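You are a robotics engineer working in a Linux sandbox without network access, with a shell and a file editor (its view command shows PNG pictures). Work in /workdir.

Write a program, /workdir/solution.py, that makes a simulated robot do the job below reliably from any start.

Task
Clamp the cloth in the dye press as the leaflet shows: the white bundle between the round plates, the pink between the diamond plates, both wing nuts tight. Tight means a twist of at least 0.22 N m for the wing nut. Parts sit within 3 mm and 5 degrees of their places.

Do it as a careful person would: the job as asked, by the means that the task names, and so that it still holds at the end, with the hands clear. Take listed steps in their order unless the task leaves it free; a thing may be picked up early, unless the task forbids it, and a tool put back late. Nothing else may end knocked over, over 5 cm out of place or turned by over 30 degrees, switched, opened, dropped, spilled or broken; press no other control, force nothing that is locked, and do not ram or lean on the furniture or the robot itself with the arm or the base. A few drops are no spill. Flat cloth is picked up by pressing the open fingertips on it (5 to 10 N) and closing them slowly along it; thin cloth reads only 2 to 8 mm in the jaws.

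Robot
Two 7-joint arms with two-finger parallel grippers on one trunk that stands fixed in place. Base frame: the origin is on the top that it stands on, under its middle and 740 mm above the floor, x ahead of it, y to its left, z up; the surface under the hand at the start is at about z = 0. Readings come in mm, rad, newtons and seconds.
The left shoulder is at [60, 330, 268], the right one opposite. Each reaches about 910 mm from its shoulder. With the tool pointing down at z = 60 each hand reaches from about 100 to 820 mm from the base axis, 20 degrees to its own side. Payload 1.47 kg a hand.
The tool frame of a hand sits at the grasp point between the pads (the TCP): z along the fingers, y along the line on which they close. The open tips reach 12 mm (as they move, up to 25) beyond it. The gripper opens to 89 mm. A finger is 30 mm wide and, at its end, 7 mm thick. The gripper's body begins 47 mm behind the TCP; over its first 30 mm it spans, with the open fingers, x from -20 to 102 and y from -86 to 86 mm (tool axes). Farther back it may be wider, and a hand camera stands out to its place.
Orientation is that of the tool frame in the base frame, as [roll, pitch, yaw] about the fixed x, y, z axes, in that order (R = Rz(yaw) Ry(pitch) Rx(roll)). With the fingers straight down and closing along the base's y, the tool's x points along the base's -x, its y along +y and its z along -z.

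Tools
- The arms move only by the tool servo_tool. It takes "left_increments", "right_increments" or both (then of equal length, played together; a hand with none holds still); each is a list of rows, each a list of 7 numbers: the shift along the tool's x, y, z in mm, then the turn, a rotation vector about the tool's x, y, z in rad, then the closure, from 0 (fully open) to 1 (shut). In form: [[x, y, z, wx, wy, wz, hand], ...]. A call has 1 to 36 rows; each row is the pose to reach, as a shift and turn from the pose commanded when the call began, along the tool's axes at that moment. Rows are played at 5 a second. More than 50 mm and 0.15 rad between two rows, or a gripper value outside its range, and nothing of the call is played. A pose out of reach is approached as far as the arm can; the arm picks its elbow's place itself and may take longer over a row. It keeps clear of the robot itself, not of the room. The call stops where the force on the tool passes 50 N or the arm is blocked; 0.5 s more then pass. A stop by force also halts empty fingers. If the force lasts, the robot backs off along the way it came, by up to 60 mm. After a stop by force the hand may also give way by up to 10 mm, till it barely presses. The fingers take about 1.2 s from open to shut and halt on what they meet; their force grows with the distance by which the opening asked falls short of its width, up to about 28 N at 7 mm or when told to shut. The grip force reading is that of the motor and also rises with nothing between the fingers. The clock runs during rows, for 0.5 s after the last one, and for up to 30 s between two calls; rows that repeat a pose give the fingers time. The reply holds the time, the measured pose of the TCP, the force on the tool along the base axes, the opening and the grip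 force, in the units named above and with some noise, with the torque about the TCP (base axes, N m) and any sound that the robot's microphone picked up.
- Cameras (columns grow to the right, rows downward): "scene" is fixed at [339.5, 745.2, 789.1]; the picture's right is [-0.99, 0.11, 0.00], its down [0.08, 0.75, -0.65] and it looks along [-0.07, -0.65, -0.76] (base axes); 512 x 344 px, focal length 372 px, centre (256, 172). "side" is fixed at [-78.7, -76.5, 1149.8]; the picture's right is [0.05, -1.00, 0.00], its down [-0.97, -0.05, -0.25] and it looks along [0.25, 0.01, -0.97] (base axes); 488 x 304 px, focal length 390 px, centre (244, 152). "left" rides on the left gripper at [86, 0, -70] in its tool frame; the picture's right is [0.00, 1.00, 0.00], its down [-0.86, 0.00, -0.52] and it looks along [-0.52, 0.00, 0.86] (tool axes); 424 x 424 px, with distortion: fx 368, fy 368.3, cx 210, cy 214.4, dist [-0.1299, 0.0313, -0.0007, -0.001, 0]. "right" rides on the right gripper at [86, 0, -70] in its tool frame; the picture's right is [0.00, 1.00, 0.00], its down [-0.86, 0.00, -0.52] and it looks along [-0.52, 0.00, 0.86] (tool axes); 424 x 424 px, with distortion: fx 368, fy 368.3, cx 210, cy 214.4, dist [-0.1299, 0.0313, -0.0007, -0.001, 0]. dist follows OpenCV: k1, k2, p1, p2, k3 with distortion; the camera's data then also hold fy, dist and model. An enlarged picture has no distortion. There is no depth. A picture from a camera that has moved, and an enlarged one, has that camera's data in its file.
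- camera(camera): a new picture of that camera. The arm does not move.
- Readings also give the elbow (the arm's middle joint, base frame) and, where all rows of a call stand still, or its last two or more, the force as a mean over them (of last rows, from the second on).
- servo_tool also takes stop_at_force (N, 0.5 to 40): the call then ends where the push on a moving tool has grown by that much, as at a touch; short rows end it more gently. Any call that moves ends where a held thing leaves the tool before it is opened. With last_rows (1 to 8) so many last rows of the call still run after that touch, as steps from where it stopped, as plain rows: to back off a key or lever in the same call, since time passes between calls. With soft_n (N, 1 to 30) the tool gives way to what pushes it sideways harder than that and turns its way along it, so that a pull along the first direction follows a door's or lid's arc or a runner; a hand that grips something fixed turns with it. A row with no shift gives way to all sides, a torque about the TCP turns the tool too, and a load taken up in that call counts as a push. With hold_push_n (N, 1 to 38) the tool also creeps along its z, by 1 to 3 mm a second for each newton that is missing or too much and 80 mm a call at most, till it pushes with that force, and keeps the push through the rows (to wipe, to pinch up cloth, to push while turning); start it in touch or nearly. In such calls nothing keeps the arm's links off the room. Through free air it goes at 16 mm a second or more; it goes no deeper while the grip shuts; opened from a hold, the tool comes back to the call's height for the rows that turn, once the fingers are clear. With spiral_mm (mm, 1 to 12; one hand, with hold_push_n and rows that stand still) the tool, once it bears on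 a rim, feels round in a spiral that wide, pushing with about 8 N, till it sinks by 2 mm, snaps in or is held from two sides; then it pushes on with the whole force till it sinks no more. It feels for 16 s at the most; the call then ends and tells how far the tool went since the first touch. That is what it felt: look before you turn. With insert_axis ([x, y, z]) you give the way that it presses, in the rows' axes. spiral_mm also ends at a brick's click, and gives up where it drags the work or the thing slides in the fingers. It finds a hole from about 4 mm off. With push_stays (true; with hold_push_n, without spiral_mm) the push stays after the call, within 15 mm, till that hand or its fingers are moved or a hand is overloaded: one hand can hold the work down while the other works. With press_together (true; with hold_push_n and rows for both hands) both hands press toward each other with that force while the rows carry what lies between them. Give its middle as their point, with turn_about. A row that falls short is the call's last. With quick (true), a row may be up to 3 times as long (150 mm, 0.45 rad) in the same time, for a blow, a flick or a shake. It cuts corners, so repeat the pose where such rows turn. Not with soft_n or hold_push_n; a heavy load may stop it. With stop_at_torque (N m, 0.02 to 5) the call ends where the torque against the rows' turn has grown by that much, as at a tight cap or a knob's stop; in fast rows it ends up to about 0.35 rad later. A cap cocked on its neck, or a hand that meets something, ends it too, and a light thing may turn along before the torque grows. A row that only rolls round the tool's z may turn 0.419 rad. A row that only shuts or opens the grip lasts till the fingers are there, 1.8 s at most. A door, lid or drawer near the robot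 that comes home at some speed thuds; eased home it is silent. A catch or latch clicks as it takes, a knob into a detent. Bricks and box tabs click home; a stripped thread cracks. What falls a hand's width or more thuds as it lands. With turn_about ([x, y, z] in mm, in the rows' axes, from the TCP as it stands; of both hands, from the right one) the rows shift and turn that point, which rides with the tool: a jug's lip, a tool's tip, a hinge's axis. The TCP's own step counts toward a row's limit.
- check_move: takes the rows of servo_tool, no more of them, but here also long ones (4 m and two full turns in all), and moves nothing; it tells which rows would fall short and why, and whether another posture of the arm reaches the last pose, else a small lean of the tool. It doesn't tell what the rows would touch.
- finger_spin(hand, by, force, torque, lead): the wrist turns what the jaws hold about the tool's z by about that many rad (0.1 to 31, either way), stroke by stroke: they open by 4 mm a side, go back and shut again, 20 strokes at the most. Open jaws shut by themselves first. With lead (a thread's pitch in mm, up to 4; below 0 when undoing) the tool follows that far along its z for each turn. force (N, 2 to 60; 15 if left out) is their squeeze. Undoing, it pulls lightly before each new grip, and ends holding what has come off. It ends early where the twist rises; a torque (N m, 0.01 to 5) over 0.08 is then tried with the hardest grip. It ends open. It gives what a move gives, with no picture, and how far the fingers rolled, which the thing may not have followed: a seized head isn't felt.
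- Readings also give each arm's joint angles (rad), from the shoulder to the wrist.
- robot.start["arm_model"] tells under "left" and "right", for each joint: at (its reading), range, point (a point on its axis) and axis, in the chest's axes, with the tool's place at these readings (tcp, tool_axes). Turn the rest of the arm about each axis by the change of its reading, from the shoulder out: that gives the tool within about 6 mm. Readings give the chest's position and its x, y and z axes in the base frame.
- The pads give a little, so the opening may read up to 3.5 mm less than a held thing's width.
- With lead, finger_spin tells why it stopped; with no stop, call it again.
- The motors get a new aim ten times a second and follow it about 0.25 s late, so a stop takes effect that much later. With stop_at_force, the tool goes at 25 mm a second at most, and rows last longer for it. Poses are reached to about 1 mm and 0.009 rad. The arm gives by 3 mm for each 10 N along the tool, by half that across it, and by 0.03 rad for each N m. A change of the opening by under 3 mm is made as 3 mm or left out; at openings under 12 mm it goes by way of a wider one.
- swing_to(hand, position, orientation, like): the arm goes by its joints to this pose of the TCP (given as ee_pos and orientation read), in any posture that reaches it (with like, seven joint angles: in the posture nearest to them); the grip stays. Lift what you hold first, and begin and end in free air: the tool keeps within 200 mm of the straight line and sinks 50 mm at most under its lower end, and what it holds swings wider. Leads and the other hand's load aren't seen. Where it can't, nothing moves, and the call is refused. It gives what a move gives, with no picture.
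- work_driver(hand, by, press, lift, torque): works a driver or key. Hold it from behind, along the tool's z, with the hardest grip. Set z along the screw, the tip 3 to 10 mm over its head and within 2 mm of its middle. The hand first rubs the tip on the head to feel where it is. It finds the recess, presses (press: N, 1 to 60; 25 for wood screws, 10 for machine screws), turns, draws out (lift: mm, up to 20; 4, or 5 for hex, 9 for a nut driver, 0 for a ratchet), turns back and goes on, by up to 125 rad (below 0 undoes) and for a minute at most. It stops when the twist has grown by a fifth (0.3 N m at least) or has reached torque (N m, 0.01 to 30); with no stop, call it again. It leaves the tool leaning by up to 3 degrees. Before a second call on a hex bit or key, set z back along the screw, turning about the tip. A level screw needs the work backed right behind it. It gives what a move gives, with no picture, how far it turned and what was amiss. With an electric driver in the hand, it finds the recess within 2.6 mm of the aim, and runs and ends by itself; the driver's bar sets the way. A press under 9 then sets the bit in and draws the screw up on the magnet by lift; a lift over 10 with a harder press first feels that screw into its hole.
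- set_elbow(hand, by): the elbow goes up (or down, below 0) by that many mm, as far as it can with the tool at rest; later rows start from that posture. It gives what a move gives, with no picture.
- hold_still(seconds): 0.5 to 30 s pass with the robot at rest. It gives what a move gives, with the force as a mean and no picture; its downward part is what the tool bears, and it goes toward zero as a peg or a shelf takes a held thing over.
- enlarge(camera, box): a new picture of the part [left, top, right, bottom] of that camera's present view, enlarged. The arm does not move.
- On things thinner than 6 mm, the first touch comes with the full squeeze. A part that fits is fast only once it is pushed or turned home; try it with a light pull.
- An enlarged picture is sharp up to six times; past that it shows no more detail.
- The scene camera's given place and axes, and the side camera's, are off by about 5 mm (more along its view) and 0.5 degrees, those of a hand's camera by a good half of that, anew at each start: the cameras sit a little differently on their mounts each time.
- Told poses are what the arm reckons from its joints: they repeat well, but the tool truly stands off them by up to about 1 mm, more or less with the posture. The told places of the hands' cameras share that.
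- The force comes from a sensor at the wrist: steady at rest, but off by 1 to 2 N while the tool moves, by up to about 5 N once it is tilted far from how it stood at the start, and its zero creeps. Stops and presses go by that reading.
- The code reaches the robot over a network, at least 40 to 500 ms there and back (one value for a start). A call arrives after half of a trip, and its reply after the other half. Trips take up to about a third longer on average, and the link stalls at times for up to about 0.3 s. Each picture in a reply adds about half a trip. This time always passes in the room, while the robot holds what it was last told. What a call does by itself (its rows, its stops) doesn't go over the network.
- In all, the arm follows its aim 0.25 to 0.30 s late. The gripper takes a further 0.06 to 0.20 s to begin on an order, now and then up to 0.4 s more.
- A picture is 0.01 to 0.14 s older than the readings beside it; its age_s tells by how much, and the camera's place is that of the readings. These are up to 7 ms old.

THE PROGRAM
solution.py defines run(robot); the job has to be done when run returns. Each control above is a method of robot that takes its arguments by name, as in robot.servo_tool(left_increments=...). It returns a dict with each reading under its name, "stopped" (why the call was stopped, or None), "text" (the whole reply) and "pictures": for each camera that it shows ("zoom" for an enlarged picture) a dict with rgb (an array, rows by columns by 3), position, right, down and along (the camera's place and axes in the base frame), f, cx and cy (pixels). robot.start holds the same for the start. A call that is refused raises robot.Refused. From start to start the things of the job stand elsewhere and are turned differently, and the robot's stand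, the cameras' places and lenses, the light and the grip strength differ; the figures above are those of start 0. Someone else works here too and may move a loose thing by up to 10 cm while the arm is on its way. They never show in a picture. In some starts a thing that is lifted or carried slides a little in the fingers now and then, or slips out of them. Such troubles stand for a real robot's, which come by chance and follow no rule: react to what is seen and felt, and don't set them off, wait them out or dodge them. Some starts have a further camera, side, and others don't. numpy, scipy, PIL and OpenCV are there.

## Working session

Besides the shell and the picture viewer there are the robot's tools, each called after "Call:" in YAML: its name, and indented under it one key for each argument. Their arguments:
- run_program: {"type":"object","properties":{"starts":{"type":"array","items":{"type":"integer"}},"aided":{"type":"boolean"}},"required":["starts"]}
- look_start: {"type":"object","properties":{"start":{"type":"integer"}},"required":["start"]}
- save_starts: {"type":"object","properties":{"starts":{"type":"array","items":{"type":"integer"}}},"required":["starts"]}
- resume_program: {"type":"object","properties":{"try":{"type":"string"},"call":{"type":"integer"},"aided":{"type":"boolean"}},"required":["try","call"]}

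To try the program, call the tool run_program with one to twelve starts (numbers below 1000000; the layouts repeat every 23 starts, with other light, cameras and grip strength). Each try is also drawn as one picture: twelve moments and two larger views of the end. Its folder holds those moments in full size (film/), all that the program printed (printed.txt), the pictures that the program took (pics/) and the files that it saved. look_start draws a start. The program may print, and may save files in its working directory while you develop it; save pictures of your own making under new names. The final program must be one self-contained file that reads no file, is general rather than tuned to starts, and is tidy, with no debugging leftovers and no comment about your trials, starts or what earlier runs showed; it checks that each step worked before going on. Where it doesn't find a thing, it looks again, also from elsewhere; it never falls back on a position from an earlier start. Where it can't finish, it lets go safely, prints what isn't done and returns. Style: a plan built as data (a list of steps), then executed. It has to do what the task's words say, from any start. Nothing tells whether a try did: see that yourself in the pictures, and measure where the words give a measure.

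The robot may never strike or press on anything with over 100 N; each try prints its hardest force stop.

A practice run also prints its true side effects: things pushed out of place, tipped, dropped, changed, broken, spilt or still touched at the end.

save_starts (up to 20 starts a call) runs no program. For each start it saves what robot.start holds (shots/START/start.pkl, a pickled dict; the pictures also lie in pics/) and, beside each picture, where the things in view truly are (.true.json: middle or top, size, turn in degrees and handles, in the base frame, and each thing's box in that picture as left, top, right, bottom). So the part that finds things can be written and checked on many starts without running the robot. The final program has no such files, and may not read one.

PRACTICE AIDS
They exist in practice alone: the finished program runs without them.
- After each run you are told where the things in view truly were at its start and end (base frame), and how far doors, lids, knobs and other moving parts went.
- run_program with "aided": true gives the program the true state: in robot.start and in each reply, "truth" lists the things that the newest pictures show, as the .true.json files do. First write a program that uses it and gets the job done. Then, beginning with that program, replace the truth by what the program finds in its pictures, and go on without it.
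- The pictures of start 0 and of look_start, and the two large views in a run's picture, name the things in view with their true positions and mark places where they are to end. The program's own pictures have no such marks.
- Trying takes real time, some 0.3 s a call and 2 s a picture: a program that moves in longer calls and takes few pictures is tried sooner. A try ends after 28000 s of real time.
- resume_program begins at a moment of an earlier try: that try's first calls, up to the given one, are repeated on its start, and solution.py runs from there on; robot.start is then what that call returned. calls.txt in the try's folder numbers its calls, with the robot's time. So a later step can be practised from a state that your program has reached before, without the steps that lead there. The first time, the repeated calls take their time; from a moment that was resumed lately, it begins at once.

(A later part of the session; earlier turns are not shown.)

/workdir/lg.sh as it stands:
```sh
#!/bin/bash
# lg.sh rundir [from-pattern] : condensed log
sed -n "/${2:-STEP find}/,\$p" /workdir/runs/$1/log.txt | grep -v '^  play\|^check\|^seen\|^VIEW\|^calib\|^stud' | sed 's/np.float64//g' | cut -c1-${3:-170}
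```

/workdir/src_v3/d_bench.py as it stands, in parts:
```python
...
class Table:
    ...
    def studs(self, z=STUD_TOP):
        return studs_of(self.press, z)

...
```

```bash
cd /workdir && grep -n "passed\|50 N\|overload\|force on the tool" runs/027_start55/log.txt | cut -c1-400; ./lg.sh 027_start55 "STEP find" 170 | grep -n "TROUBLE\|hunt\|DRAG\|TOW\|PICK\|SETDOWN\|UNTW" | head -50
```

```text
151:  play r 158.2 8 [151.84  -9.1   35.79   5.19   0.  ] err [1.6 2.2 9.3] F [ 0.3 -0.7  9.1] M [-0.25  0.04  0.  ] gap 23.5 q [-0.1 -0.   0.5 -0.8] {'stop_at_force': 4.0} stopped in row 7 (right hand): the force on the tool changed by as much as was asked; the  
153:  play r 159.0 9 [151.84  -9.1   35.79   5.19   0.  ] err [1.  0.6 8.4] F [-1.  -0.8  2.9] M [-0.1  -0.01 -0.02] gap 0.0 q [-0.1 -0.   0.5 -0.7] {'stop_at_force': 4.0} stopped in row 1 (right hand): the force on the tool passed its limit at 50 N (the reading stops so far: 1, the hardest at 50 N
156:  play r 159.9 1 [152.8   -8.5   44.2    5.18   0.  ] err [0.5 0.7 0.1] F [0.1 0.  0.1] M [0.01 0.01 0.  ] gap 0.0 q [-0.1 -0.   0.5 -0.8]  stopped in row 1 (right hand): the held thing left the tool; the commanded pose is now the stops so far: 1, the hardest at 50 N
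157:  play r 161.8 6 [153.38  -7.96 168.     5.18   0.  ] err [-0.3 -0.8 -0.2] F [-0.2  0.   0. ] M [ 0.   -0.02 -0.01] gap 0.0 q [-0.1 -0.   0.9 -0.7]   stops so far: 1, the hardest at 50 N
159:  play r 164.7 9 [163.64 -16.17 200.     5.97   0.  ] err [-0.2  0.5 -0.1] F [-0.3  0.1  0.1] M [-0.01 -0.04 -0.01] gap 0.0 q [-0.2 -0.1  1.  -1.5]   stops so far: 1, the hardest at 50 N
167:  play r 172.2 26 [ 200.   -680.    330.      3.14    0.  ] err [-0.4 -0.1  0.6] F [-0.2  0.1  0.1] M [-0.02 -0.03  0.  ] gap 0.0 q [-0.9 -0.6  1.6 -0.6]   stops so far: 1, the hardest at 50 N
172:  play l 176.2 15 [351.73 425.65 168.     5.    -0.  ] err [-0.5 -0.3 -0.6] F [-0.4  0.   0.1] M [-0.01 -0.04 -0.01] gap 65.9 q [0.  0.  1.  1.5]   stops so far: 1, the hardest at 50 N
176:  play l 179.6 3 [351.33 425.83  64.26   5.    -0.  ] err [ 0.6  0.3 -0.4] F [0.2 0.  0.2] M [-0.01  0.03  0.01] gap 65.9 q [0.  0.  0.5 1.5]   stops so far: 1, the hardest at 50 N
180:  play l 181.8 1 [351.4  425.84  52.26   5.    -0.  ] err [-0.4  0.4 -0.4] F [-0.3  0.  -0.1] M [ 0.   -0.04 -0.01] gap 65.9 q [0.  0.  0.5 1.5]   stops so far: 1, the hardest at 50 N
181:  play l 183.7 6 [351.4  425.84  26.26   5.    -0.  ] err [ 0.4  0.2 -0.1] F [-0.4  0.   0.1] M [-0.01 -0.05 -0.01] gap 65.9 q [0.  0.  0.4 1.5] {'stop_at_force': 5.0}  stops so far: 1, the hardest at 50 N
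182:  play l 185.2 1 [351.4  425.84  26.26   5.    -0.  ] err [0.3 0.1 0. ] F [-0.5 -0.2  0.4] M [ 0.02 -0.05 -0.01] gap 54.0 q [0.  0.  0.4 1.5]   stops so far: 1, the hardest at 50 N
184:  play l 187.5 3 [351.4  425.84  64.26   5.    -0.  ] err [-0.4 -0.   0.2] F [ 0.  -0.2 -0.4] M [ 0.04  0.   -0.02] gap 54.0 q [0.  0.  0.5 1.5]   stops so far: 1, the hardest at 50 N
185:  play l 189.0 4 [351.4  425.84 168.     5.    -0.  ] err [-0.2  0.1  0.3] F [ 0.  -0.1 -0.6] M [ 0.01 -0.01 -0.02] gap 54.0 q [0.  0.  1.  1.5]   stops so far: 1, the hardest at 50 N
188:  play l 194.9 24 [188.86  -1.69 168.     1.99  -0.  ] err [-0.6  0.2 -0.4] F [-0.2 -0.2 -0.5] M [ 0.04 -0.01 -0.01] gap 54.0 q [ 0.3  0.1  0.9 -0.1]   stops so far: 1, the hardest at 50 N
193:  play l 197.7 3 [156.86 -15.15 168.     1.98  -0.  ] err [-0.3  0.7 -0.1] F [ 0.1 -0.2  0. ] M [ 0.02  0.02 -0.02] gap 54.0 q [0.4 0.1 0.9 0. ]   stops so far: 1, the hardest at 50 N
194:  play l 199.3 5 [156.86 -15.15  57.83   1.98  -0.  ] err [-0.4  0.9 -0.6] F [-0.1 -0.2 -0.1] M [0.02 0.   0.  ] gap 54.0 q [0.4 0.  0.5 0.1]   stops so far: 1, the hardest at 50 N
195:  play l 201.3 1 [157.22 -15.84  57.83   1.98  -0.  ] err [ 0.3  1.2 -0.3] F [-0.1 -0.2 -0.3] M [ 0.02 -0.02  0.  ] gap 54.0 q [0.4 0.  0.5 0.1]   stops so far: 1, the hardest at 50 N
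196:  play l 203.3 1 [156.78 -16.28  57.83   1.99  -0.  ] err [ 0.   0.6 -0.5] F [ 0.1  0.1 -0.3] M [-0.01  0.02 -0.01] gap 54.0 q [0.4 0.  0.5 0.1]   stops so far: 1, the hardest at 50 N
197:  play l 205.2 1 [156.75 -15.84  57.83   1.99  -0.  ] err [ 0.2  0.1 -0.5] F [ 0.  -0.1 -0.2] M [ 0.02  0.   -0.01] gap 54.0 q [0.4 0.  0.5 0.1]   stops so far: 1, the hardest at 50 N
198:  play l 206.3 2 [156.75 -15.84  49.83   1.99  -0.  ] err [ 0.1  0.3 -0.5] F [-0.1 -0.1 -0.3] M [0.01 0.   0.  ] gap 54.0 q [0.4 0.  0.5 0.1] {'stop_at_force': 4.0}  stops so far: 1, the hardest at 50 N
199:  play l 208.1 8 [156.75 -15.84  40.83   1.99  -0.  ] err [0.2 0.2 5.7] F [-0.4 -0.1  0.3] M [ 0.02 -0.05  0.  ] gap 54.0 q [ 0.4 -0.   0.5  0.1] {'stop_at_force': 4.0} stopped in row 6 (left hand): the force on the tool changed by as much as was asked; the c stops so far: 1, the hardest at 50 N
201:  play l 209.4 1 [156.9  -15.6   46.5    1.98  -0.  ] err [0. 0. 0.] F [-0.3  0.  -0.1] M [ 0.01 -0.05  0.  ] gap 65.9 q [ 0.4 -0.   0.5  0.1]   stops so far: 1, the hardest at 50 N
202:  play l 211.3 6 [156.9  -15.6  168.     1.98  -0.  ] err [-0.9  0.2  0.5] F [-0.2 -0.2 -0.1] M [ 0.03 -0.02  0.  ] gap 65.9 q [0.4 0.2 0.9 0. ]   stops so far: 1, the hardest at 50 N
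204:  play l 212.9 2 [159.42 -20.93 240.     1.98   0.  ] err [-0.2  0.   0.3] F [-0.2 -0.2 -0.2] M [ 0.01 -0.02 -0.02] gap 65.9 q [0.4 0.2 1.1 0. ]   stops so far: 1, the hardest at 50 N
213:  play l 215.5 1 [158.97 -20.96 240.     1.98   0.  ] err [0.1 0.2 0. ] F [-0.2 -0.1 -0.4] M [ 0.   -0.02 -0.02] gap 65.9 q [0.4 0.2 1.1 0. ]   stops so far: 1, the hardest at 50 N
225:  play l 219.5 6 [167.73 197.72 168.     1.45  -0.45] err [-1.   0.6  0.4] F [ 0.  -0.2  0.1] M [0.01 0.   0.  ] gap 65.9 q [ 0.2 -0.1  1.4 -0.6]   stops so far: 1, the hardest at 50 N
229:  play l 224.0 4 [171.68 219.77  62.75   1.44  -0.45] err [-1.4  0.   0.6] F [0.3 0.  0.3] M [-0.01  0.03  0.01] gap 65.9 q [ 0.2 -0.2  1.  -0.5]   stops so far: 1, the hardest at 50 N
233:  play l 226.3 1 [172.36 224.66  51.94   1.44  -0.45] err [-1.1  0.6 -0.3] F [-0.3  0.  -0.3] M [ 0.03 -0.03 -0.02] gap 65.9 q [ 0.2 -0.2  0.9 -0.5]   stops so far: 1, the hardest at 50 N
234:  play l 228.1 6 [173.8  235.88  28.53   1.44  -0.45] err [-1.4  0.5  0.2] F [-0.1  0.2  0.3] M [-0.04  0.   -0.02] gap 65.9 q [ 0.2 -0.2  0.8 -0.4] {'stop_at_force': 5.0}  stops so far: 1, the hardest at 50 N
235:  play l 230.1 1 [173.8  235.88  28.53   1.44  -0.45] err [-1.4  0.3  0.3] F [0.1 0.3 0.5] M [ 0.02 -0.01 -0.01] gap 52.1 q [ 0.2 -0.2  0.8 -0.4]   stops so far: 1, the hardest at 50 N
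237:  play l 232.5 3 [171.69 219.48  62.75   1.44  -0.45] err [-1.2 -0.1  0.3] F [-0.2  0.1 -0.5] M [-0.02 -0.01 -0.01] gap 52.1 q [ 0.2 -0.2  1.  -0.5]   stops so far: 1, the hardest at 50 N
238:  play l 234.1 4 [168.8  197.05 168.     1.44  -0.45] err [-1.1  0.2  0.7] F [ 0.   0.2 -0.6] M [-0.01 -0.01 -0.01] gap 52.1 q [ 0.2 -0.1  1.4 -0.6]   stops so far: 1, the hardest at 50 N
241:  play l 237.3 12 [371.68 141.71 168.     2.62  -0.45] err [-1.   1.1  0.5] F [-0.1  0.4 -0.4] M [-0.05 -0.01  0.02] gap 52.1 q [0.  0.  1.4 0. ]   stops so far: 1, the hardest at 50 N
242:  play l 238.8 4 [337.77 161.29  62.75   2.62  -0.45] err [-1.1  0.3  0.1] F [-0.5  0.2 -0.1] M [-0.03 -0.07 -0.01] gap 52.1 q [0.  0.  1.1 0. ]   stops so far: 1, the hardest at 50 N
243:  play l 240.8 7 [337.77 161.29  32.53   2.62  -0.45] err [-0.8  0.8  0.8] F [-0.2  0.4 -0.2] M [-0.06 -0.04  0.  ] gap 52.1 q [0. 0. 1. 0.] {'stop_at_force': 3.0}  stops so far: 1, the hardest at 50 N
244:  play l 242.6 9 [337.77 161.29  22.53   2.62  -0.45] err [-0.6  0.7  6.7] F [-0.2  0.4  0.5] M [-0.03 -0.03  0.  ] gap 52.1 q [0. 0. 1. 0.] {'stop_at_force': 2.5} stopped in row 6 (left hand): the force on the tool changed by as much as was asked; the c stops so far: 1, the hardest at 50 N
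245:  play l 244.0 1 [337.2  162.    29.2    2.62  -0.45] err [0. 0. 0.] F [-0.2  0.1  0.3] M [-0.02 -0.03 -0.01] gap 64.0 q [0. 0. 1. 0.]   stops so far: 1, the hardest at 50 N
246:  play l 246.1 7 [371.3  142.45 168.     2.62  -0.45] err [-0.3  0.8 -0.2] F [-0.2 -0.2  0. ] M [ 0.03 -0.02 -0.03] gap 64.0 q [0.  0.  1.4 0. ]   stops so far: 1, the hardest at 50 N
251:  play l 248.0 4 [343.02 158.74 168.     2.62  -0.  ] err [-0.9  1.  -0.6] F [-0.1  0.  -0.1] M [ 0.   -0.01 -0.01] gap 64.0 q [0.  0.  0.9 0. ]   stops so far: 1, the hardest at 50 N
255:  play l 251.8 4 [342.84 158.52  62.03   2.62  -0.  ] err [-0.1  0.8 -0.6] F [-0.3  0.1  0.1] M [-0.01 -0.03  0.  ] gap 64.0 q [0.  0.  0.5 0. ]   stops so far: 1, the hardest at 50 N
258:  play l 254.0 1 [343.14 158.37  50.03   2.62  -0.  ] err [-0.4  0.9 -0.7] F [-0.2  0.   0.1] M [-0.01 -0.04 -0.01] gap 64.0 q [0.  0.  0.5 0. ]   stops so far: 1, the hardest at 50 N
259:  play l 255.8 6 [343.14 158.37  24.03   2.62  -0.  ] err [-0.4  0.8 -0.6] F [-0.2 -0.1 -0.1] M [ 0.01 -0.03  0.01] gap 64.0 q [0.  0.  0.4 0. ] {'stop_at_force': 5.0}  stops so far: 1, the hardest at 50 N
260:  play l 257.8 1 [343.14 158.37  24.03   2.62  -0.  ] err [-0.4  0.3 -0.2] F [-0.1 -0.1 -0.1] M [ 0.03  0.01 -0.02] gap 52.1 q [0.  0.  0.4 0. ]   stops so far: 1, the hardest at 50 N
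262:  play l 260.2 3 [343.14 158.37  62.03   2.62  -0.  ] err [-0.3  0.3 -0.5] F [-0.2 -0.1 -0.6] M [ 0.01 -0.04  0.  ] gap 52.1 q [0.1 0.  0.5 0. ]   stops so far: 1, the hardest at 50 N
263:  play l 262.4 4 [343.14 158.37 168.     2.62  -0.  ] err [-0.7  0.5 -1.5] F [-0.3  0.  -0.3] M [ 0.03 -0.03  0.  ] gap 52.1 q [0.  0.  0.9 0. ]   stops so far: 1, the hardest at 50 N
266:  play l 265.4 6 [189.27   0.05 168.     2.     0.  ] err [ 0.4  0.9 -0.3] F [-0.1  0.  -0.8] M [ 0.   -0.02 -0.01] gap 52.1 q [ 0.3  0.1  0.9 -0.1]   stops so far: 1, the hardest at 50 N
270:  play l 268.0 3 [156.36 -15.02 168.     2.     0.  ] err [-0.2  0.7  0. ] F [-0.1 -0.1 -0.6] M [ 0.02  0.02 -0.01] gap 52.1 q [0.4 0.2 0.9 0. ]   stops so far: 1, the hardest at 50 N
271:  play l 270.1 3 [156.36 -15.02 145.92   2.     0.  ] err [-0.2 -0.2  0.2] F [-0.1 -0.2  0. ] M [0.02 0.   0.  ] gap 52.1 q [0.4 0.1 0.8 0. ]   stops so far: 1, the hardest at 50 N
272:  play l 272.0 1 [156.65 -14.8  145.92   1.99   0.  ] err [-0.   0.7  0.1] F [-0.3  0.  -0.4] M [ 0.   -0.02 -0.01] gap 52.1 q [0.4 0.1 0.8 0. ]   stops so far: 1, the hardest at 50 N
273:  play l 274.0 1 [156.46 -15.46 145.92   1.99   0.  ] err [-0.6  0.1  0.1] F [ 0.   0.  -0.7] M [0.02 0.01 0.  ] gap 52.1 q [0.4 0.1 0.8 0. ]   stops so far: 1, the hardest at 50 N
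274:  play l 275.9 1 [156.82 -15.15 145.92   2.     0.  ] err [-0.9 -0.2  0.1] F [-0.1 -0.1 -0.7] M [ 0.04 -0.01 -0.01] gap 52.1 q [0.4 0.1 0.8 0. ]   stops so far: 1, the hardest at 50 N
275:  play l 278.4 9 [156.82 -15.15 135.92   2.     0.  ] err [-0.2  0.3 -0. ] F [-0.2  0.  -0.3] M [-0.01 -0.02  0.01] gap 52.1 q [0.4 0.1 0.8 0. ] {'stop_at_force': 4.0}  stops so far: 1, the hardest at 50 N
276:  play l 281.9 14 [156.82 -15.15  65.92   2.     0.  ] err [-0.5  0.3 -0. ] F [-0.2 -0.1 -0.2] M [ 0.01 -0.02  0.01] gap 52.1 q [0.4 0.1 0.5 0.1] {'stop_at_force': 4.0}  stops so far: 1, the hardest at 50 N
277:  play l 283.8 8 [156.82 -15.15  56.92   2.     0.  ] err [-0.1 -0.2  4.7] F [ 0.  -0.2  0.3] M [0.03 0.   0.  ] gap 52.1 q [0.4 0.  0.5 0.1] {'stop_at_force': 4.0} stopped in row 6 (left hand): the force on the tool changed by as much as was asked; the c stops so far: 1, the hardest at 50 N
279:  play l 285.1 1 [156.7 -15.4  61.6   2.    0. ] err [0.1 0.  0. ] F [0.1 0.1 0.1] M [-0.01  0.03 -0.01] gap 64.0 q [0.4 0.  0.5 0.1]   stops so far: 1, the hardest at 50 N
280:  play l 287.0 5 [156.59 -15.15 168.     2.     0.  ] err [-0.7  0.6 -0.1] F [-0.2  0.  -0.1] M [ 0.   -0.02  0.  ] gap 64.0 q [0.4 0.2 0.9 0. ]   stops so far: 1, the hardest at 50 N
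282:  play l 288.4 2 [159.   -21.18 240.     2.     0.  ] err [-0.7  0.5 -0.3] F [ 0.1 -0.3 -0.1] M [0.05 0.03 0.  ] gap 64.0 q [0.4 0.1 1.1 0. ]   stops so far: 1, the hardest at 50 N
293:  play l 293.0 6 [ 233.23 -232.22  168.      1.75   -0.  ] err [-1.8  0.5  0.2] F [-0.3  0.   0. ] M [-0.01 -0.01 -0.01] gap 66.8 q [ 0.4 -0.2  1.1  0. ]   stops so far: 1, the hardest at 50 N
298:  play l 297.0 4 [ 233.86 -231.07   61.71    1.75   -0.  ] err [ 1.6 -0.1 -1. ] F [-0.2 -0.2  0.1] M [ 0.01 -0.01  0.  ] gap 66.8 q [ 0.4 -0.3  0.9  0.1]   stops so far: 1, the hardest at 50 N
301:  play l 299.2 1 [ 233.7  -230.95   49.71    1.75   -0.  ] err [ 1.2  0.1 -0. ] F [-0.3 -0.2  0.3] M [ 0.04 -0.02  0.  ] gap 66.8 q [ 0.4 -0.3  0.8  0.1]   stops so far: 1, the hardest at 50 N
302:  play l 301.2 6 [ 233.7  -230.95   23.71    1.75   -0.  ] err [ 1.3 -0.3 -1. ] F [ 0.   0.2 -0.1] M [-0.02  0.02  0.  ] gap 66.8 q [ 0.4 -0.3  0.8  0.1] {'stop_at_force': 5.0}  stops so far: 1, the hardest at 50 N
303:  play l 303.2 1 [ 233.7  -230.95   23.71    1.75   -0.  ] err [ 1.6 -0.3 -0.3] F [-0.1  0.1  0.3] M [ 0.02  0.   -0.01] gap 54.0 q [ 0.4 -0.3  0.8  0.1]   stops so far: 1, the hardest at 50 N
305:  play l 305.6 3 [ 233.7  -230.95   61.71    1.75   -0.  ] err [ 0.8  0.4 -0.7] F [-0.2  0.3 -0.8] M [-0.04 -0.01  0.  ] gap 54.0 q [ 0.4 -0.3  0.9  0.1]   stops so far: 1, the hardest at 50 N
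306:  play l 307.0 4 [ 233.7  -230.95  168.      1.75   -0.  ] err [ 1.1  0.3 -0.2] F [-0.6  0.3 -0.9] M [-0.05 -0.07  0.  ] gap 54.0 q [ 0.4 -0.2  1.1  0. ]   stops so far: 1, the hardest at 50 N
309:  play l 309.4 6 [123.56 -30.68 168.     1.99   0.  ] err [ 1.   0.1 -0.8] F [ 0.1 -0.1 -0.7] M [0.01 0.03 0.01] gap 54.0 q [0.4 0.2 0.9 0.1]   stops so far: 1, the hardest at 50 N
313:  play l 312.0 3 [156.99 -16.39 168.     1.99  -0.  ] err [ 0.9  0.6 -1. ] F [-0.1  0.  -0.5] M [-0.01 -0.02  0.02] gap 54.0 q [0.4 0.1 0.9 0. ]   stops so far: 1, the hardest at 50 N
314:  play l 313.2 3 [156.99 -16.39 146.21   1.99  -0.  ] err [ 1.4 -0.1 -0.8] F [-0.2  0.2 -0.4] M [-0.02 -0.02  0.02] gap 54.0 q [0.4 0.1 0.8 0. ]   stops so far: 1, the hardest at 50 N
315:  play l 315.2 1 [155.94 -16.3  146.21   1.99  -0.  ] err [ 1.4  0.5 -0.7] F [-0.2  0.2 -0.5] M [-0.03 -0.01  0.02] gap 54.0 q [0.4 0.1 0.8 0. ]   stops so far: 1, the hardest at 50 N
316:  play l 317.2 1 [155.54 -16.69 146.21   1.99  -0.  ] err [ 1.4 -0.3 -0.6] F [-0.2  0.2 -0.5] M [-0.03 -0.01  0.01] gap 54.0 q [0.4 0.1 0.8 0. ]   stops so far: 1, the hardest at 50 N
317:  play l 319.1 1 [155.61 -16.29 146.21   1.99  -0.  ] err [ 1.3 -0.6 -0.7] F [-0.4  0.3 -0.5] M [-0.04 -0.03  0.01] gap 54.0 q [0.4 0.1 0.8 0. ]   stops so far: 1, the hardest at 50 N
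318:  play l 321.6 9 [155.61 -16.29 136.21   1.99  -0.  ] err [ 1.   0.2 -0.7] F [-0.1 -0.1 -0.4] M [ 0.01 -0.01  0.01] gap 54.0 q [0.4 0.1 0.8 0. ] {'stop_at_force': 4.0}  stops so far: 1, the hardest at 50 N
319:  play l 324.8 13 [155.61 -16.29  75.21   1.99  -0.  ] err [ 1.7  0.4 -0.5] F [-0.2  0.1 -0.7] M [-0.02 -0.02  0.  ] gap 54.0 q [0.4 0.1 0.6 0.1] {'stop_at_force': 4.0}  stops so far: 1, the hardest at 50 N
320:  play l 326.6 8 [155.61 -16.29  66.21   1.99  -0.  ] err [ 1.7 -0.1  3.7] F [-0.1  0.2  0. ] M [-0.08 -0.01  0.02] gap 54.0 q [0.4 0.  0.6 0.1] {'stop_at_force': 4.0} stopped in row 6 (left hand): the force on the tool changed by as much as was asked; the c stops so far: 1, the hardest at 50 N
322:  play l 328.0 1 [157.3  -16.4   69.9    1.99  -0.  ] err [0. 0. 0.] F [-0.2  0.2 -0.1] M [-0.04 -0.02  0.02] gap 65.5 q [0.4 0.  0.6 0.1]   stops so far: 1, the hardest at 50 N
323:  play l 329.7 5 [157.37 -16.56 168.     1.99  -0.  ] err [-0.1  0.2 -0.1] F [-0.4 -0.1 -0.3] M [ 0.03 -0.06  0.02] gap 65.5 q [0.4 0.1 0.9 0. ]   stops so far: 1, the hardest at 50 N
< truncated lines 76-434 >
... 1, the hardest at 50 N
977:TORQUE 102.66 2.4 0.05 [-4.3  3.6  3.9] 15.1 False stops so far: 1, the hardest at 50 N
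978:  play l 1056.5 12 [126.96  49.83 130.54   1.7   -0.  ] err [0.1 0.9 1.8] F [0.6 4.  3.3] M [-0.02 -0.12  0.05] gap 15.1 q [ 0.7  0.5  0.9 -0.5] {'stop_at_torque': 0.33}  stops so far: 1, the hardest at 50 N
979:TORQUE 102.52 1.7 0.03 [0.6 4.  3.3] 15.1 False stops so far: 1, the hardest at 50 N
980:  play l 1059.6 12 [126.96  49.83 130.54   1.    -0.  ] err [0.3 0.8 1.7] F [0.5 3.8 3.9] M [ 0.01 -0.02  0.1 ] gap 15.1 q [ 0.5  0.3  0.9 -1.1] {'stop_at_torque': 0.33}  stops so far: 1, the hardest at 50 N
981:TORQUE 102.5 1.0 0.08 [0.5 3.8 3.9] 15.1 False stops so far: 1, the hardest at 50 N
982:  play l 1064.3 12 [126.96  49.83 130.54   0.3   -0.  ] err [0.4 0.6 1.5] F [1.  3.6 3. ] M [ 0.   -0.05  0.33] gap 15.1 q [ 0.4  0.2  0.9 -1.7] {'stop_at_torque': 0.33}  stops so far: 1, the hardest at 50 N
983:TORQUE 102.5 0.3 0.31 [1.  3.6 3. ] 15.1 False stops so far: 1, the hardest at 50 N
984:  play l 1066.1 1 [126.96  49.83 130.54   0.3   -0.  ] err [0.4 0.6 1.5] F [-0.5  0.  -0.5] M [ 0.   -0.09  0.02] gap 52.5 q [ 0.4  0.2  0.9 -1.7]   stops so far: 1, the hardest at 50 N
985:  play l 1067.6 4 [126.96  49.83 168.     0.3   -0.  ] err [0.2 0.2 0.8] F [-0.4  0.2 -0.3] M [-0.02 -0.05  0.01] gap 52.5 q [ 0.3  0.2  1.  -1.7]   stops so far: 1, the hardest at 50 N
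989:  play l 1069.4 2 [164.05  -9.01 200.     0.3    0.  ] err [0.6 0.1 1.2] F [-0.2  0.1 -0.3] M [-0.02 -0.03  0.02] gap 52.5 q [ 0.3  0.1  1.  -1.7]   stops so far: 1, the hardest at 50 N
996:  play l 1076.9 24 [181.91 -73.97 168.     3.36   0.  ] err [-0.1  0.2  1. ] F [-0.5  0.1 -0.2] M [-0.02 -0.08  0.02] gap 52.5 q [0.8 0.1 0.9 1.4]   stops so far: 1, the hardest at 50 N
997:  play l 1079.2 8 [181.91 -73.97 131.52   3.36   0.  ] err [0.4 0.1 0.9] F [-0.2  0.2 -0.1] M [-0.03 -0.04  0.02] gap 52.5 q [0.8 0.  0.8 1.5] {'stop_at_force': 4.0}  stops so far: 1, the hardest at 50 N
998:  play l 1081.1 1 [181.53 -73.95 131.52   3.36  -0.  ] err [ 0.9 -0.   1.2] F [-0.3  0.3 -0.1] M [-0.03 -0.04  0.02] gap 52.5 q [0.8 0.  0.8 1.5]   stops so far: 1, the hardest at 50 N
999:  play l 1083.1 1 [181.14 -73.93 131.52   3.37  -0.  ] err [0.3 0.5 1.1] F [-0.3  0.1 -0.2] M [-0.01 -0.05  0.02] gap 52.5 q [0.8 0.  0.8 1.5]   stops so far: 1, the hardest at 50 N
1000:  play l 1085.1 1 [181.55 -74.39 131.52   3.37  -0.  ] err [0.9 0.3 0.9] F [-0.1  0.2 -0.4] M [-0.03 -0.03  0.02] gap 52.5 q [0.8 0.  0.8 1.5]   stops so far: 1, the hardest at 50 N
1001:  play l 1086.7 1 [181.55 -74.39 131.52   3.37  -0.  ] err [1.  0.1 0.9] F [-0.2 -0.4 -0.2] M [-0.04 -0.07  0.02] gap 16.0 q [0.8 0.  0.8 1.5]   stops so far: 1, the hardest at 50 N
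1002:  play l 1087.8 2 [181.55 -74.39 130.62   3.34  -0.  ] err [1.  0.1 1.8] F [-0.8  1.2  2.5] M [-0.01 -0.05  0.08] gap 16.0 q [0.8 0.  0.8 1.5] {'stop_at_torque': 0.33}  stops so far: 1, the hardest at 50 N
1003:TORQUE 102.93 3.34 0.06 [-0.8  1.2  2.5] 16.0 False stops so far: 1, the hardest at 50 N
1004:  play l 1089.2 4 [181.55 -74.39 130.62   3.27  -0.  ] err [1.  0.1 1.8] F [-0.8  1.9  3. ] M [-0.04 -0.05  0.07] gap 16.0 q [0.8 0.  0.8 1.4] {'stop_at_torque': 0.33}  stops so far: 1, the hardest at 50 N
1005:TORQUE 102.92 3.27 0.05 [-0.8  1.9  3. ] 16.0 False stops so far: 1, the hardest at 50 N
1006:  play l 1091.7 9 [181.55 -74.39 130.62   3.04  -0.  ] err [0.9 0.2 1.7] F [-0.8  1.1  2.7] M [ 0.01 -0.05  0.1 ] gap 16.0 q [0.8 0.  0.8 1.2] {'stop_at_torque': 0.33}  stops so far: 1, the hardest at 50 N
1007:TORQUE 102.87 3.04 0.08 [-0.8  1.1  2.7] 16.0 False stops so far: 1, the hardest at 50 N
1008:  play l 1094.7 12 [181.55 -74.39 130.62   2.37  -0.  ] err [0.7 0.5 1.4] F [ 0.1 -0.3 -0.3] M [-0.03  0.    0.07] gap 15.1 q [0.8 0.  0.8 0.5] {'stop_at_torque': 0.33}  stops so far: 1, the hardest at 50 N
1009:TORQUE 102.74 2.37 0.05 [ 0.1 -0.3 -0.3] 15.1 False stops so far: 1, the hardest at 50 N
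1010:  play l 1097.8 12 [181.55 -74.39 130.62   1.67  -0.  ] err [1.  0.6 1.3] F [0.7 2.5 0.6] M [-0.02 -0.05  0.16] gap 15.1 q [ 0.8  0.   0.8 -0.2] {'stop_at_torque': 0.33}  stops so far: 1, the hardest at 50 N
1011:TORQUE 102.6 1.67 0.14 [0.7 2.5 0.6] 15.1 False stops so far: 1, the hardest at 50 N
1012:  play l 1100.6 11 [181.55 -74.39 130.62   1.39  -0.  ] err [0.9 0.7 1.1] F [0.9 2.6 0.6] M [-0.02 -0.03  0.14] gap 15.1 q [ 0.8  0.   0.8 -0.5] {'stop_at_torque': 0.33}  stops so far: 1, the hardest at 50 N
1013:TORQUE 102.55 1.39 0.12 [0.9 2.6 0.6] 15.1 False stops so far: 1, the hardest at 50 N
1014:  play l 1103.7 12 [181.55 -74.39 130.62   0.98  -0.  ] err [1.  0.6 1. ] F [1.  3.  0.4] M [-0.03 -0.05  0.21] gap 15.1 q [ 0.8  0.   0.8 -0.9] {'stop_at_torque': 0.33}  stops so far: 1, the hardest at 50 N
1015:TORQUE 102.5 0.98 0.19 [1.  3.  0.4] 15.1 False stops so far: 1, the hardest at 50 N
1016:  play l 1105.6 6 [181.55 -74.39 130.62   0.84  -0.  ] err [0.8 0.5 1. ] F [1.  3.  0.7] M [-0.02 -0.09  0.2 ] gap 15.1 q [ 0.8  0.   0.8 -1. ] {'stop_at_torque': 0.33}  stops so far: 1, the hardest at 50 N
1017:TORQUE 102.5 0.84 0.18 [1.  3.  0.7] 15.1 False stops so far: 1, the hardest at 50 N
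1018:  play l 1107.6 7 [181.55 -74.39 130.62   0.68  -0.  ] err [0.8 0.4 0.9] F [1.2 2.9 0.4] M [-0.07 -0.03  0.28] gap 15.1 q [ 0.8  0.   0.8 -1.2] {'stop_at_torque': 0.33}  stops so far: 1, the hardest at 50 N
1019:TORQUE 102.5 0.68 0.26 [1.2 2.9 0.4] 15.1 False stops so far: 1, the hardest at 50 N
1020:  play l 1108.9 3 [181.55 -74.39 130.62   0.64  -0.  ] err [0.8 0.4 0.9] F [-0.2  0.4 -0.7] M [ 0.07 -0.21  0.28] gap 15.1 q [ 0.8  0.   0.8 -1.2] {'stop_at_torque': 0.33}  stops so far: 1, the hardest at 50 N
1021:TORQUE 102.5 0.64 0.26 [-0.2  0.4 -0.7] 15.1 False stops so far: 1, the hardest at 50 N
1022:  play l 1110.1 3 [181.55 -74.39 130.62   0.59  -0.  ] err [0.8 0.4 0.9] F [ 1.8 -1.3 -0.6] M [ 0.01 -0.14  0.38] gap 15.1 q [ 0.8  0.   0.8 -1.3] {'stop_at_torque': 0.33}  stops so far: 1, the hardest at 50 N
1023:TORQUE 102.5 0.59 0.36 [ 1.8 -1.3 -0.6] 15.1 False stops so far: 1, the hardest at 50 N
1024:  play l 1111.2 2 [181.55 -74.39 130.62   0.57  -0.  ] err [0.8 0.3 0.9] F [-0.1 -0.3 -0.4] M [-0.07 -0.01  0.4 ] gap 15.1 q [ 0.8  0.   0.8 -1.3] {'stop_at_torque': 0.33}  stops so far: 1, the hardest at 50 N
1025:TORQUE 102.5 0.57 0.38 [-0.1 -0.3 -0.4] 15.1 False stops so far: 1, the hardest at 50 N
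1026:  play l 1112.2 2 [181.55 -74.39 130.62   0.55  -0.  ] err [0.8 0.3 0.9] F [-0.3 -0.7 -0.6] M [-0.13  0.07  0.31] gap 15.1 q [ 0.8  0.   0.8 -1.3] {'stop_at_torque': 0.33}  stops so far: 1, the hardest at 50 N
1027:TORQUE 102.5 0.55 0.29 [-0.3 -0.7 -0.6] 15.1 False stops so far: 1, the hardest at 50 N
1028:  play l 1113.5 3 [181.55 -74.39 130.62   0.51  -0.  ] err [0.8 0.3 0.9] F [-1.  -0.3 -0.3] M [-0.05 -0.01  0.3 ] gap 15.5 q [ 0.8  0.   0.8 -1.4] {'stop_at_torque': 0.33}  stops so far: 1, the hardest at 50 N
1029:TORQUE 102.5 0.51 0.28 [-1.  -0.3 -0.3] 15.5 False stops so far: 1, the hardest at 50 N
1030:  play l 1114.7 3 [181.55 -74.39 130.62   0.47  -0.  ] err [0.7 0.3 0.9] F [ 0.9 -2.2 -0.2] M [-0.17 -0.05  0.37] gap 15.5 q [ 0.8  0.   0.8 -1.4] {'stop_at_torque': 0.33}  stops so far: 1, the hardest at 50 N
1031:TORQUE 102.5 0.47 0.35 [ 0.9 -2.2 -0.2] 15.5 False stops so far: 1, the hardest at 50 N
1032:  play l 1115.8 2 [181.55 -74.39 130.62   0.44  -0.  ] err [0.6 0.3 0.9] F [-0.5 -1.4 -0.3] M [-0.01 -0.08  0.4 ] gap 15.5 q [ 0.8  0.   0.8 -1.4] {'stop_at_torque': 0.33}  stops so far: 1, the hardest at 50 N
1033:TORQUE 102.5 0.44 0.38 [-0.5 -1.4 -0.3] 15.5 False stops so far: 1, the hardest at 50 N
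1034:  play l 1116.8 2 [181.55 -74.39 130.62   0.43  -0.  ] err [0.6 0.3 0.9] F [ 0.  -0.5 -0.2] M [-0.08 -0.06  0.46] gap 15.5 q [ 0.8  0.   0.8 -1.4] {'stop_at_torque': 0.33}  stops so far: 1, the hardest at 50 N
1035:TORQUE 102.5 0.43 0.44 [ 0.  -0.5 -0.2] 15.5 False stops so far: 1, the hardest at 50 N
1036:  play l 1118.3 1 [181.55 -74.39 130.62   0.43  -0.  ] err [0.7 0.2 0.9] F [-0.4  0.1 -0.2] M [-0.01 -0.06  0.03] gap 52.5 q [ 0.8  0.   0.8 -1.4]   stops so far: 1, the hardest at 50 N
1037:  play l 1119.7 4 [181.55 -74.39 168.     0.43  -0.  ] err [0.3 0.4 0.9] F [-0.1  0.2 -0.4] M [-0.04 -0.02  0.02] gap 52.5 q [ 0.7  0.1  0.9 -1.5]   stops so far: 1, the hardest at 50 N
1041:  play l 1121.3 2 [163.34  -7.85 200.     0.43   0.  ] err [-0.  -0.6  0.9] F [-0.2  0.3 -0.5] M [-0.03 -0.04  0.03] gap 52.5 q [ 0.6  0.3  1.1 -1.7]   stops so far: 1, the hardest at 50 N
1048:  play l 1124.6 3 [126.84  49.84 168.     0.69   0.  ] err [-0.5  0.2  1.2] F [-0.2  0.1 -0.5] M [-0.01 -0.04  0.03] gap 52.5 q [ 0.6  0.5  1.1 -1.5]   stops so far: 1, the hardest at 50 N
1049:  play l 1126.8 8 [126.84  49.84 131.08   0.69   0.  ] err [-0.6 -0.1  0.7] F [ 0.   0.2 -0.5] M [-0.02 -0.02  0.03] gap 52.5 q [ 0.7  0.5  0.9 -1.5] {'stop_at_force': 4.0}  stops so far: 1, the hardest at 50 N
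1050:  play l 1128.8 1 [127.2   50.04 131.08   0.69  -0.  ] err [-0.3  0.5  0.9] F [-0.3  0.1 -0.3] M [-0.03 -0.04  0.03] gap 52.5 q [ 0.7  0.5  0.9 -1.5]   stops so far: 1, the hardest at 50 N
1051:  play l 1130.8 1 [127.15  49.59 131.08   0.69  -0.  ] err [ 0.  -0.7  1.1] F [-0.3  0.  -0.5] M [-0.01 -0.06  0.03] gap 52.5 q [ 0.7  0.5  0.9 -1.5]   stops so far: 1, the hardest at 50 N
1052:  play l 1132.7 1 [126.87  50.26 131.08   0.69  -0.  ] err [-0.2  0.3  0.8] F [-0.2  0.1 -0.3] M [-0.02 -0.03  0.03] gap 52.5 q [ 0.7  0.5  0.9 -1.5]   stops so far: 1, the hardest at 50 N
1053:  play l 1134.6 1 [126.87  50.26 131.08   0.69  -0.  ] err [ 0.1 -0.1  0.9] F [ 0.8 -1.3 -0.2] M [-0.06 -0.09  0.04] gap 16.0 q [ 0.7  0.5  0.9 -1.5]   stops so far: 1, the hardest at 50 N
1054:  play l 1135.7 2 [126.87  50.26 130.18   0.67  -0.  ] err [ 0.  -0.1  1.8] F [-0.3  0.7  2.7] M [-0.04 -0.06  0.11] gap 16.0 q [ 0.7  0.5  0.9 -1.5] {'stop_at_torque': 0.33}  stops so far: 1, the hardest at 50 N
1055:TORQUE 102.5 0.67 0.08 [-0.3  0.7  2.7] 16.0 False stops so far: 1, the hardest at 50 N
1056:  play l 1137.1 4 [126.87  50.26 130.18   0.59  -0.  ] err [0.1 0.  1.6] F [-0.9  0.3  2.9] M [ 0.03 -0.05  0.1 ] gap 16.0 q [ 0.7  0.5  0.9 -1.6] {'stop_at_torque': 0.33}  stops so far: 1, the hardest at 50 N
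1057:TORQUE 102.5 0.59 0.07 [-0.9  0.3  2.9] 16.0 False stops so far: 1, the hardest at 50 N
1058:  play l 1139.6 9 [126.87  50.26 130.18   0.37  -0.  ] err [0.3 0.1 1.5] F [ 0.2  0.  -0.5] M [-0.04 -0.04 -0.01] gap 15.1 q [ 0.6  0.4  0.9 -1.8] {'stop_at_torque': 0.33}  stops so far: 1, the hardest at 50 N
1059:TORQUE 102.5 0.37 -0.04 [ 0.2  0.  -0.5] 15.1 False stops so far: 1, the hardest at 50 N
1060:  play l 1140.9 3 [126.87  50.26 130.18   0.26  -0.  ] err [ 0.2 -0.1  1.5] F [ 0.1  0.2 -0.2] M [-0.05 -0.06  0.07] gap 15.1 q [ 0.6  0.4  0.9 -1.8] {'stop_at_torque': 0.33} stopped in row 3 (left hand): the torque grew by the amount asked; the commanded pose is n stops so far: 1, the hardest at 50 N
1061:TORQUE 102.5 0.31 0.28 [ 0.1  0.2 -0.2] 15.1 True stops so far: 1, the hardest at 50 N
1062:  play l 1142.0 2 [127.1   50.2  131.7    0.29  -0.  ] err [-0.1  0.1  0. ] F [-0.6  0.2 -0.3] M [-0.02 -0.02  0.46] gap 15.1 q [ 0.6  0.4  0.9 -1.8] {'stop_at_torque': 0.33}  stops so far: 1, the hardest at 50 N
1063:TORQUE 102.5 0.29 0.43 [-0.6  0.2 -0.3] 15.1 False stops so far: 1, the hardest at 50 N
1064:  play l 1143.0 2 [127.1   50.2  131.7    0.28  -0.  ] err [-0.1  0.1  0. ] F [-0.6  0.4 -0.1] M [-0.02 -0.04  0.57] gap 15.5 q [ 0.6  0.4  0.9 -1.8] {'stop_at_torque': 0.33}  stops so far: 1, the hardest at 50 N
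1065:TORQUE 102.5 0.28 0.54 [-0.6  0.4 -0.1] 15.5 False stops so far: 1, the hardest at 50 N
1066:  play l 1144.5 1 [127.1   50.2  131.7    0.28  -0.  ] err [-0.1  0.1 -0.1] F [-0.2  0.1 -0.4] M [-0.01 -0.01  0.01] gap 52.5 q [ 0.6  0.4  0.9 -1.9]   stops so far: 1, the hardest at 50 N
1067:  play l 1145.9 4 [127.03  50.18 168.     0.28  -0.  ] err [ 0.2  0.4 -0.3] F [-0.1  0.3 -0.7] M [-0.04 -0.03  0.02] gap 52.5 q [ 0.6  0.4  1.  -1.9]   stops so far: 1, the hardest at 50 N
1071:  play l 1152.2 27 [200.   680.   330.     3.14   0.  ] err [-2.2  1.4 -0.7] F [-0.4  0.4 -0.1] M [-0.04 -0.07  0.02] gap 52.5 q [-0.4 -0.2  1.4 -1.1]   stops so far: 1, the hardest at 50 N
4:TOW [[183.0, -76.0, 118.0], [128.0, 48.0, 118.0]] []
10:PICK right round plate [408. 191.   4.] Grip(yaw=(-1.027431932067461), tilt=0.0, ahead=-4.0, by=1, rise=0.0, tip_back=0.0)
15:TROUBLE the round plate slipped out of the fingers
20:PICK left white bundle [353. 422.   9.] Grip(yaw=(-1.2843620461530199), tilt=0.0, ahead=-4.0, by=1, rise=0.0, tip_back=0.0)
31:PICK left round plate [172. 234.   4.] Grip(yaw=(1.4490085893614095), tilt=-0.45, ahead=(0.0), by=1, rise=0.0, tip_back=0.0)
34:SETDOWN [337.77 161.29  28.53   2.62  -0.45]
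35:PICK left round plate [340. 161.   4.] Grip(yaw=(-3.6645905582522396), tilt=0.0, ahead=-4.0, by=1, rise=0.0, tip_back=0.0)
43:PICK left diamond plate [ 232. -228.    4.] Grip(yaw=(-4.532500121106988), tilt=0.0, ahead=-4.0, by=1, rise=0.0, tip_back=0.0)
54:PICK right pink bundle [ 262. -448.    9.] Grip(yaw=(-4.6945674044179295), tilt=0.0, ahead=-4.0, by=1, rise=0.0, tip_back=0.0)
65:PICK right diamond plate [ 118. -192.    4.] Grip(yaw=(1.4457208408779194), tilt=0.45, ahead=(0.0), by=1, rise=0.0, tip_back=0.0)
68:SETDOWN [ 302.41 -141.24   28.24    2.62    0.45]
69:PICK right diamond plate [ 301. -140.    4.] Grip(yaw=(-3.661722930781681), tilt=0.0, ahead=-4.0, by=1, rise=0.0, tip_back=0.0)
72:TROUBLE the diamond plate slipped out of the fingers
76:  hunt diamond plate [ 297.4 -140.5    4.5] [  0.   0. 162.] 0.95 True
77:  hunt diamond plate [ 297.2 -140.2    4.5] [  0.   0. 162.] 0.95 True
78:  hunt diamond plate [ 297.2 -140.2    4.5] [  0.   0. 162.] 0.95 True
79:  hunt diamond plate [ 297.4 -140.5    4.5] [  0.   0. 162.] 0.95 True
87:PICK right diamond plate [ 297. -140.    4.] Grip(yaw=(-3.460587736693332), tilt=0.0, ahead=-4.0, by=1, rise=0.0, tip_back=0.0)
95:PICK right clamp bar [404.   3.   6.] Grip(yaw=(-1.3185280733041145), tilt=0.0, ahead=-4.0, by=1, rise=0.0, tip_back=0.0)
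106:PICK right washer [ 394. -135.    4.] Grip(yaw=(3.5342917352885173), tilt=0.0, ahead=0.0, by=1, rise=0.0, tip_back=0.0)
114:PICK right washer [ 442. -193.    4.] Grip(yaw=(3.5342917352885173), tilt=0.0, ahead=0.0, by=1, rise=0.0, tip_back=0.0)
122:PICK right wing nut [277. -58.  10.] Grip(yaw=(3.623224324365487), tilt=0.0, ahead=0.0, by=1, rise=0.0, tip_back=0.0)
132:PICK right wing nut [254.  84.   8.] Grip(yaw=(4.647412276074393), tilt=0.0, ahead=(0.0), by=2, rise=0.0, tip_back=0.0)
135:SETDOWN [300.   -40.    26.6    3.14   0.  ]
136:PICK left wing nut [301. -41.   8.] Grip(yaw=(1.5723657485850928), tilt=0.95, ahead=0.0, by=0, rise=0.0, tip_back=1.37)
139:SETDOWN [268.65  25.02  28.62   2.09  -0.42]
140:PICK left wing nut [261.  38.  10.] Grip(yaw=(-2.925399914663695), tilt=0.0, ahead=0.0, by=1, rise=0.0, tip_back=0.0)
```

```bash
cd /workdir
sed -n 136,156p runs/027_start55/log.txt | cut -c1-200 | sed 's/ q \[[^]]*\]//'; echo; sed -n '/STEP clamp bar 0 541/,$p' runs/027_start59/log.txt | grep "stop_at_force\|^stud\|NOT IN\|INHAND" | sed 's/ q \[[^]]*\]//; s/{.*//' | sed -n 2,22p | cut -c1-160
```

```text
  play r 137.0 4 [405.89 193.09 168.     5.26  -0.  ] err [ 0.4 -0.3  0.6] F [ 0.2 -0.2 -0.5] M [0.03 0.02 0.  ] gap 52.1   
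check right [185.22   6.16 168.     5.13   0.  ] every row is in reach
check right [185.22   6.16 168.     5.13   0.  ] every row is in reach
  play r 139.6 8 [185.22   6.16 168.     5.13   0.  ] err [ 0.1 -0.6  0.7] F [-0.2  0.  -0.3] M [ 0.   -0.02  0.  ] gap 52.1   
calib 8 [-2.32 -1.59 -3.28  1.97  2.94  2.11 21.28  1.88  0.17] 0.20333850743330117
VIEW 16 right 140.7
INHAND round plate [-4.31 -0.49 29.78] change [ 0.19 -0.5   4.79] [0.    0.001 0.059] 0.89 [0.89 0.58]
stud [ 0.1  -0.64  0.  ] 0.87
  play r 142.2 3 [152.66  -9.03 168.     5.19   0.  ] err [ 0.4 -0.3  0.4] F [ 0.2  0.1 -0.4] M [ 0.    0.03 -0.01] gap 52.1   
  play r 143.3 2 [152.66  -9.03 151.79   5.19   0.  ] err [ 0.4 -0.1  0.8] F [ 0.   0.  -0.3] M [ 0.    0.   -0.01] gap 52.1   
  play r 145.2 1 [152.39  -9.06 151.79   5.19   0.  ] err [0.6 0.1 1. ] F [-0.1  0.1 -0.2] M [-0.02 -0.02 -0.01] gap 52.1   
  play r 147.2 1 [152.11  -9.08 151.79   5.19   0.  ] err [0.9 0.1 1. ] F [ 0.   0.2 -0.3] M [-0.03 -0.01 -0.01] gap 52.1   
  play r 149.2 1 [151.84  -9.1  151.79   5.19   0.  ] err [1.2 0.1 1. ] F [-0.2  0.  -0.3] M [ 0.01 -0.03  0.  ] gap 52.1   
  play r 151.6 9 [151.84  -9.1  141.79   5.19   0.  ] err [1.1 0.  0.4] F [ 0.1  0.2 -0.2] M [-0.03  0.01  0.  ] gap 52.1 {'stop_at_force': 4.0}  
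  play r 156.3 20 [151.84  -9.1   44.79   5.19   0.  ] err [0.6 0.3 0.3] F [ 0.1  0.2 -0.5] M [-0.03  0.01  0.  ] gap 52.1 {'stop_at_force': 4.0}  
  play r 158.2 8 [151.84  -9.1   35.79   5.19   0.  ] err [1.6 2.2 9.3] F [ 0.3 -0.7  9.1] M [-0.25  0.04  0.  ] gap 23.5 {'stop_at_force': 4.0} stopped in row 7 (right hand): 
LOWER first round plate left 4.31 entry -102.69
  play r 159.0 9 [151.84  -9.1   35.79   5.19   0.  ] err [1.  0.6 8.4] F [-1.  -0.8  2.9] M [-0.1  -0.01 -0.02] gap 0.0 {'stop_at_force': 4.0} stopped in row 1 (right hand): t
TROUBLE the round plate slipped out of the fingers
STEP first round plate 1 159.0 25 22:11:13
  play r 159.9 1 [152.8   -8.5   44.2    5.18   0.  ] err [0.5 0.7 0.1] F [0.1 0.  0.1] M [0.01 0.01 0.  ] gap 0.0  stopped in row 1 (right hand): the held thing left the tool;

INHAND clamp bar [-5.93  0.28 27.95] change [-1.92  0.3   1.54] [0.    0.006 0.001] 0.85 [0.93 0.44]
stud [-0.29 -0.1   0.  ] 0.69
  play r 571.0 9 [171.78  41.61 139.9    4.88  -0.01] err [0.1 0.8 4.6] F [-0.3  0.3 -0.1] M [-0.03 -0.05  0.01] gap 32.0 
NOT IN -1.4
stud [0.15 1.   0.  ] 0.57
stud [-0.25  0.6   0.  ] 0.8
INHAND clamp bar [-5.93  0.28 27.96] change [ 0.   -0.    0.01] [0.    0.001 0.   ] 0.84 [0.93 0.43]
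stud [ 0.25 -0.74  0.  ] 0.72
  play r 586.0 9 [172.13  42.47 139.9    4.88  -0.01] err [-0.3  0.5  5.1] F [-0.3  0.6  0.6] M [-0.01 -0.06  0.  ] gap 32.0 
NOT IN -0.9
stud [0.25 0.9  0.  ] 0.54
stud [0.2 0.6 0. ] 0.78
INHAND clamp bar [-5.9   0.28 27.92] change [ 0.03 -0.   -0.04] [0.    0.003 0.   ] 0.83 [0.93 0.44]
stud [-0.25 -0.89  0.  ] 0.71
  play r 601.0 9 [171.59  41.94 139.84   4.89  -0.01] err [ 0. -1.  4.] F [-0.4  0.  -0.5] M [-0.06 -0.06  0.01] gap 32.0 
NOT IN -2.04
stud [-0.4  6.5  0. ] 0.59
stud [0.1 0.4 0. ] 0.78
stud [-1.05  1.15  0.  ] 0.65
stud [0.1  0.45 0.  ] 0.58
INHAND clamp bar [-5.94  0.27 27.91] change [-0.04 -0.01 -0.01] [-0.     0.002 -0.   ] 0.85 [0.93 0.43]
```

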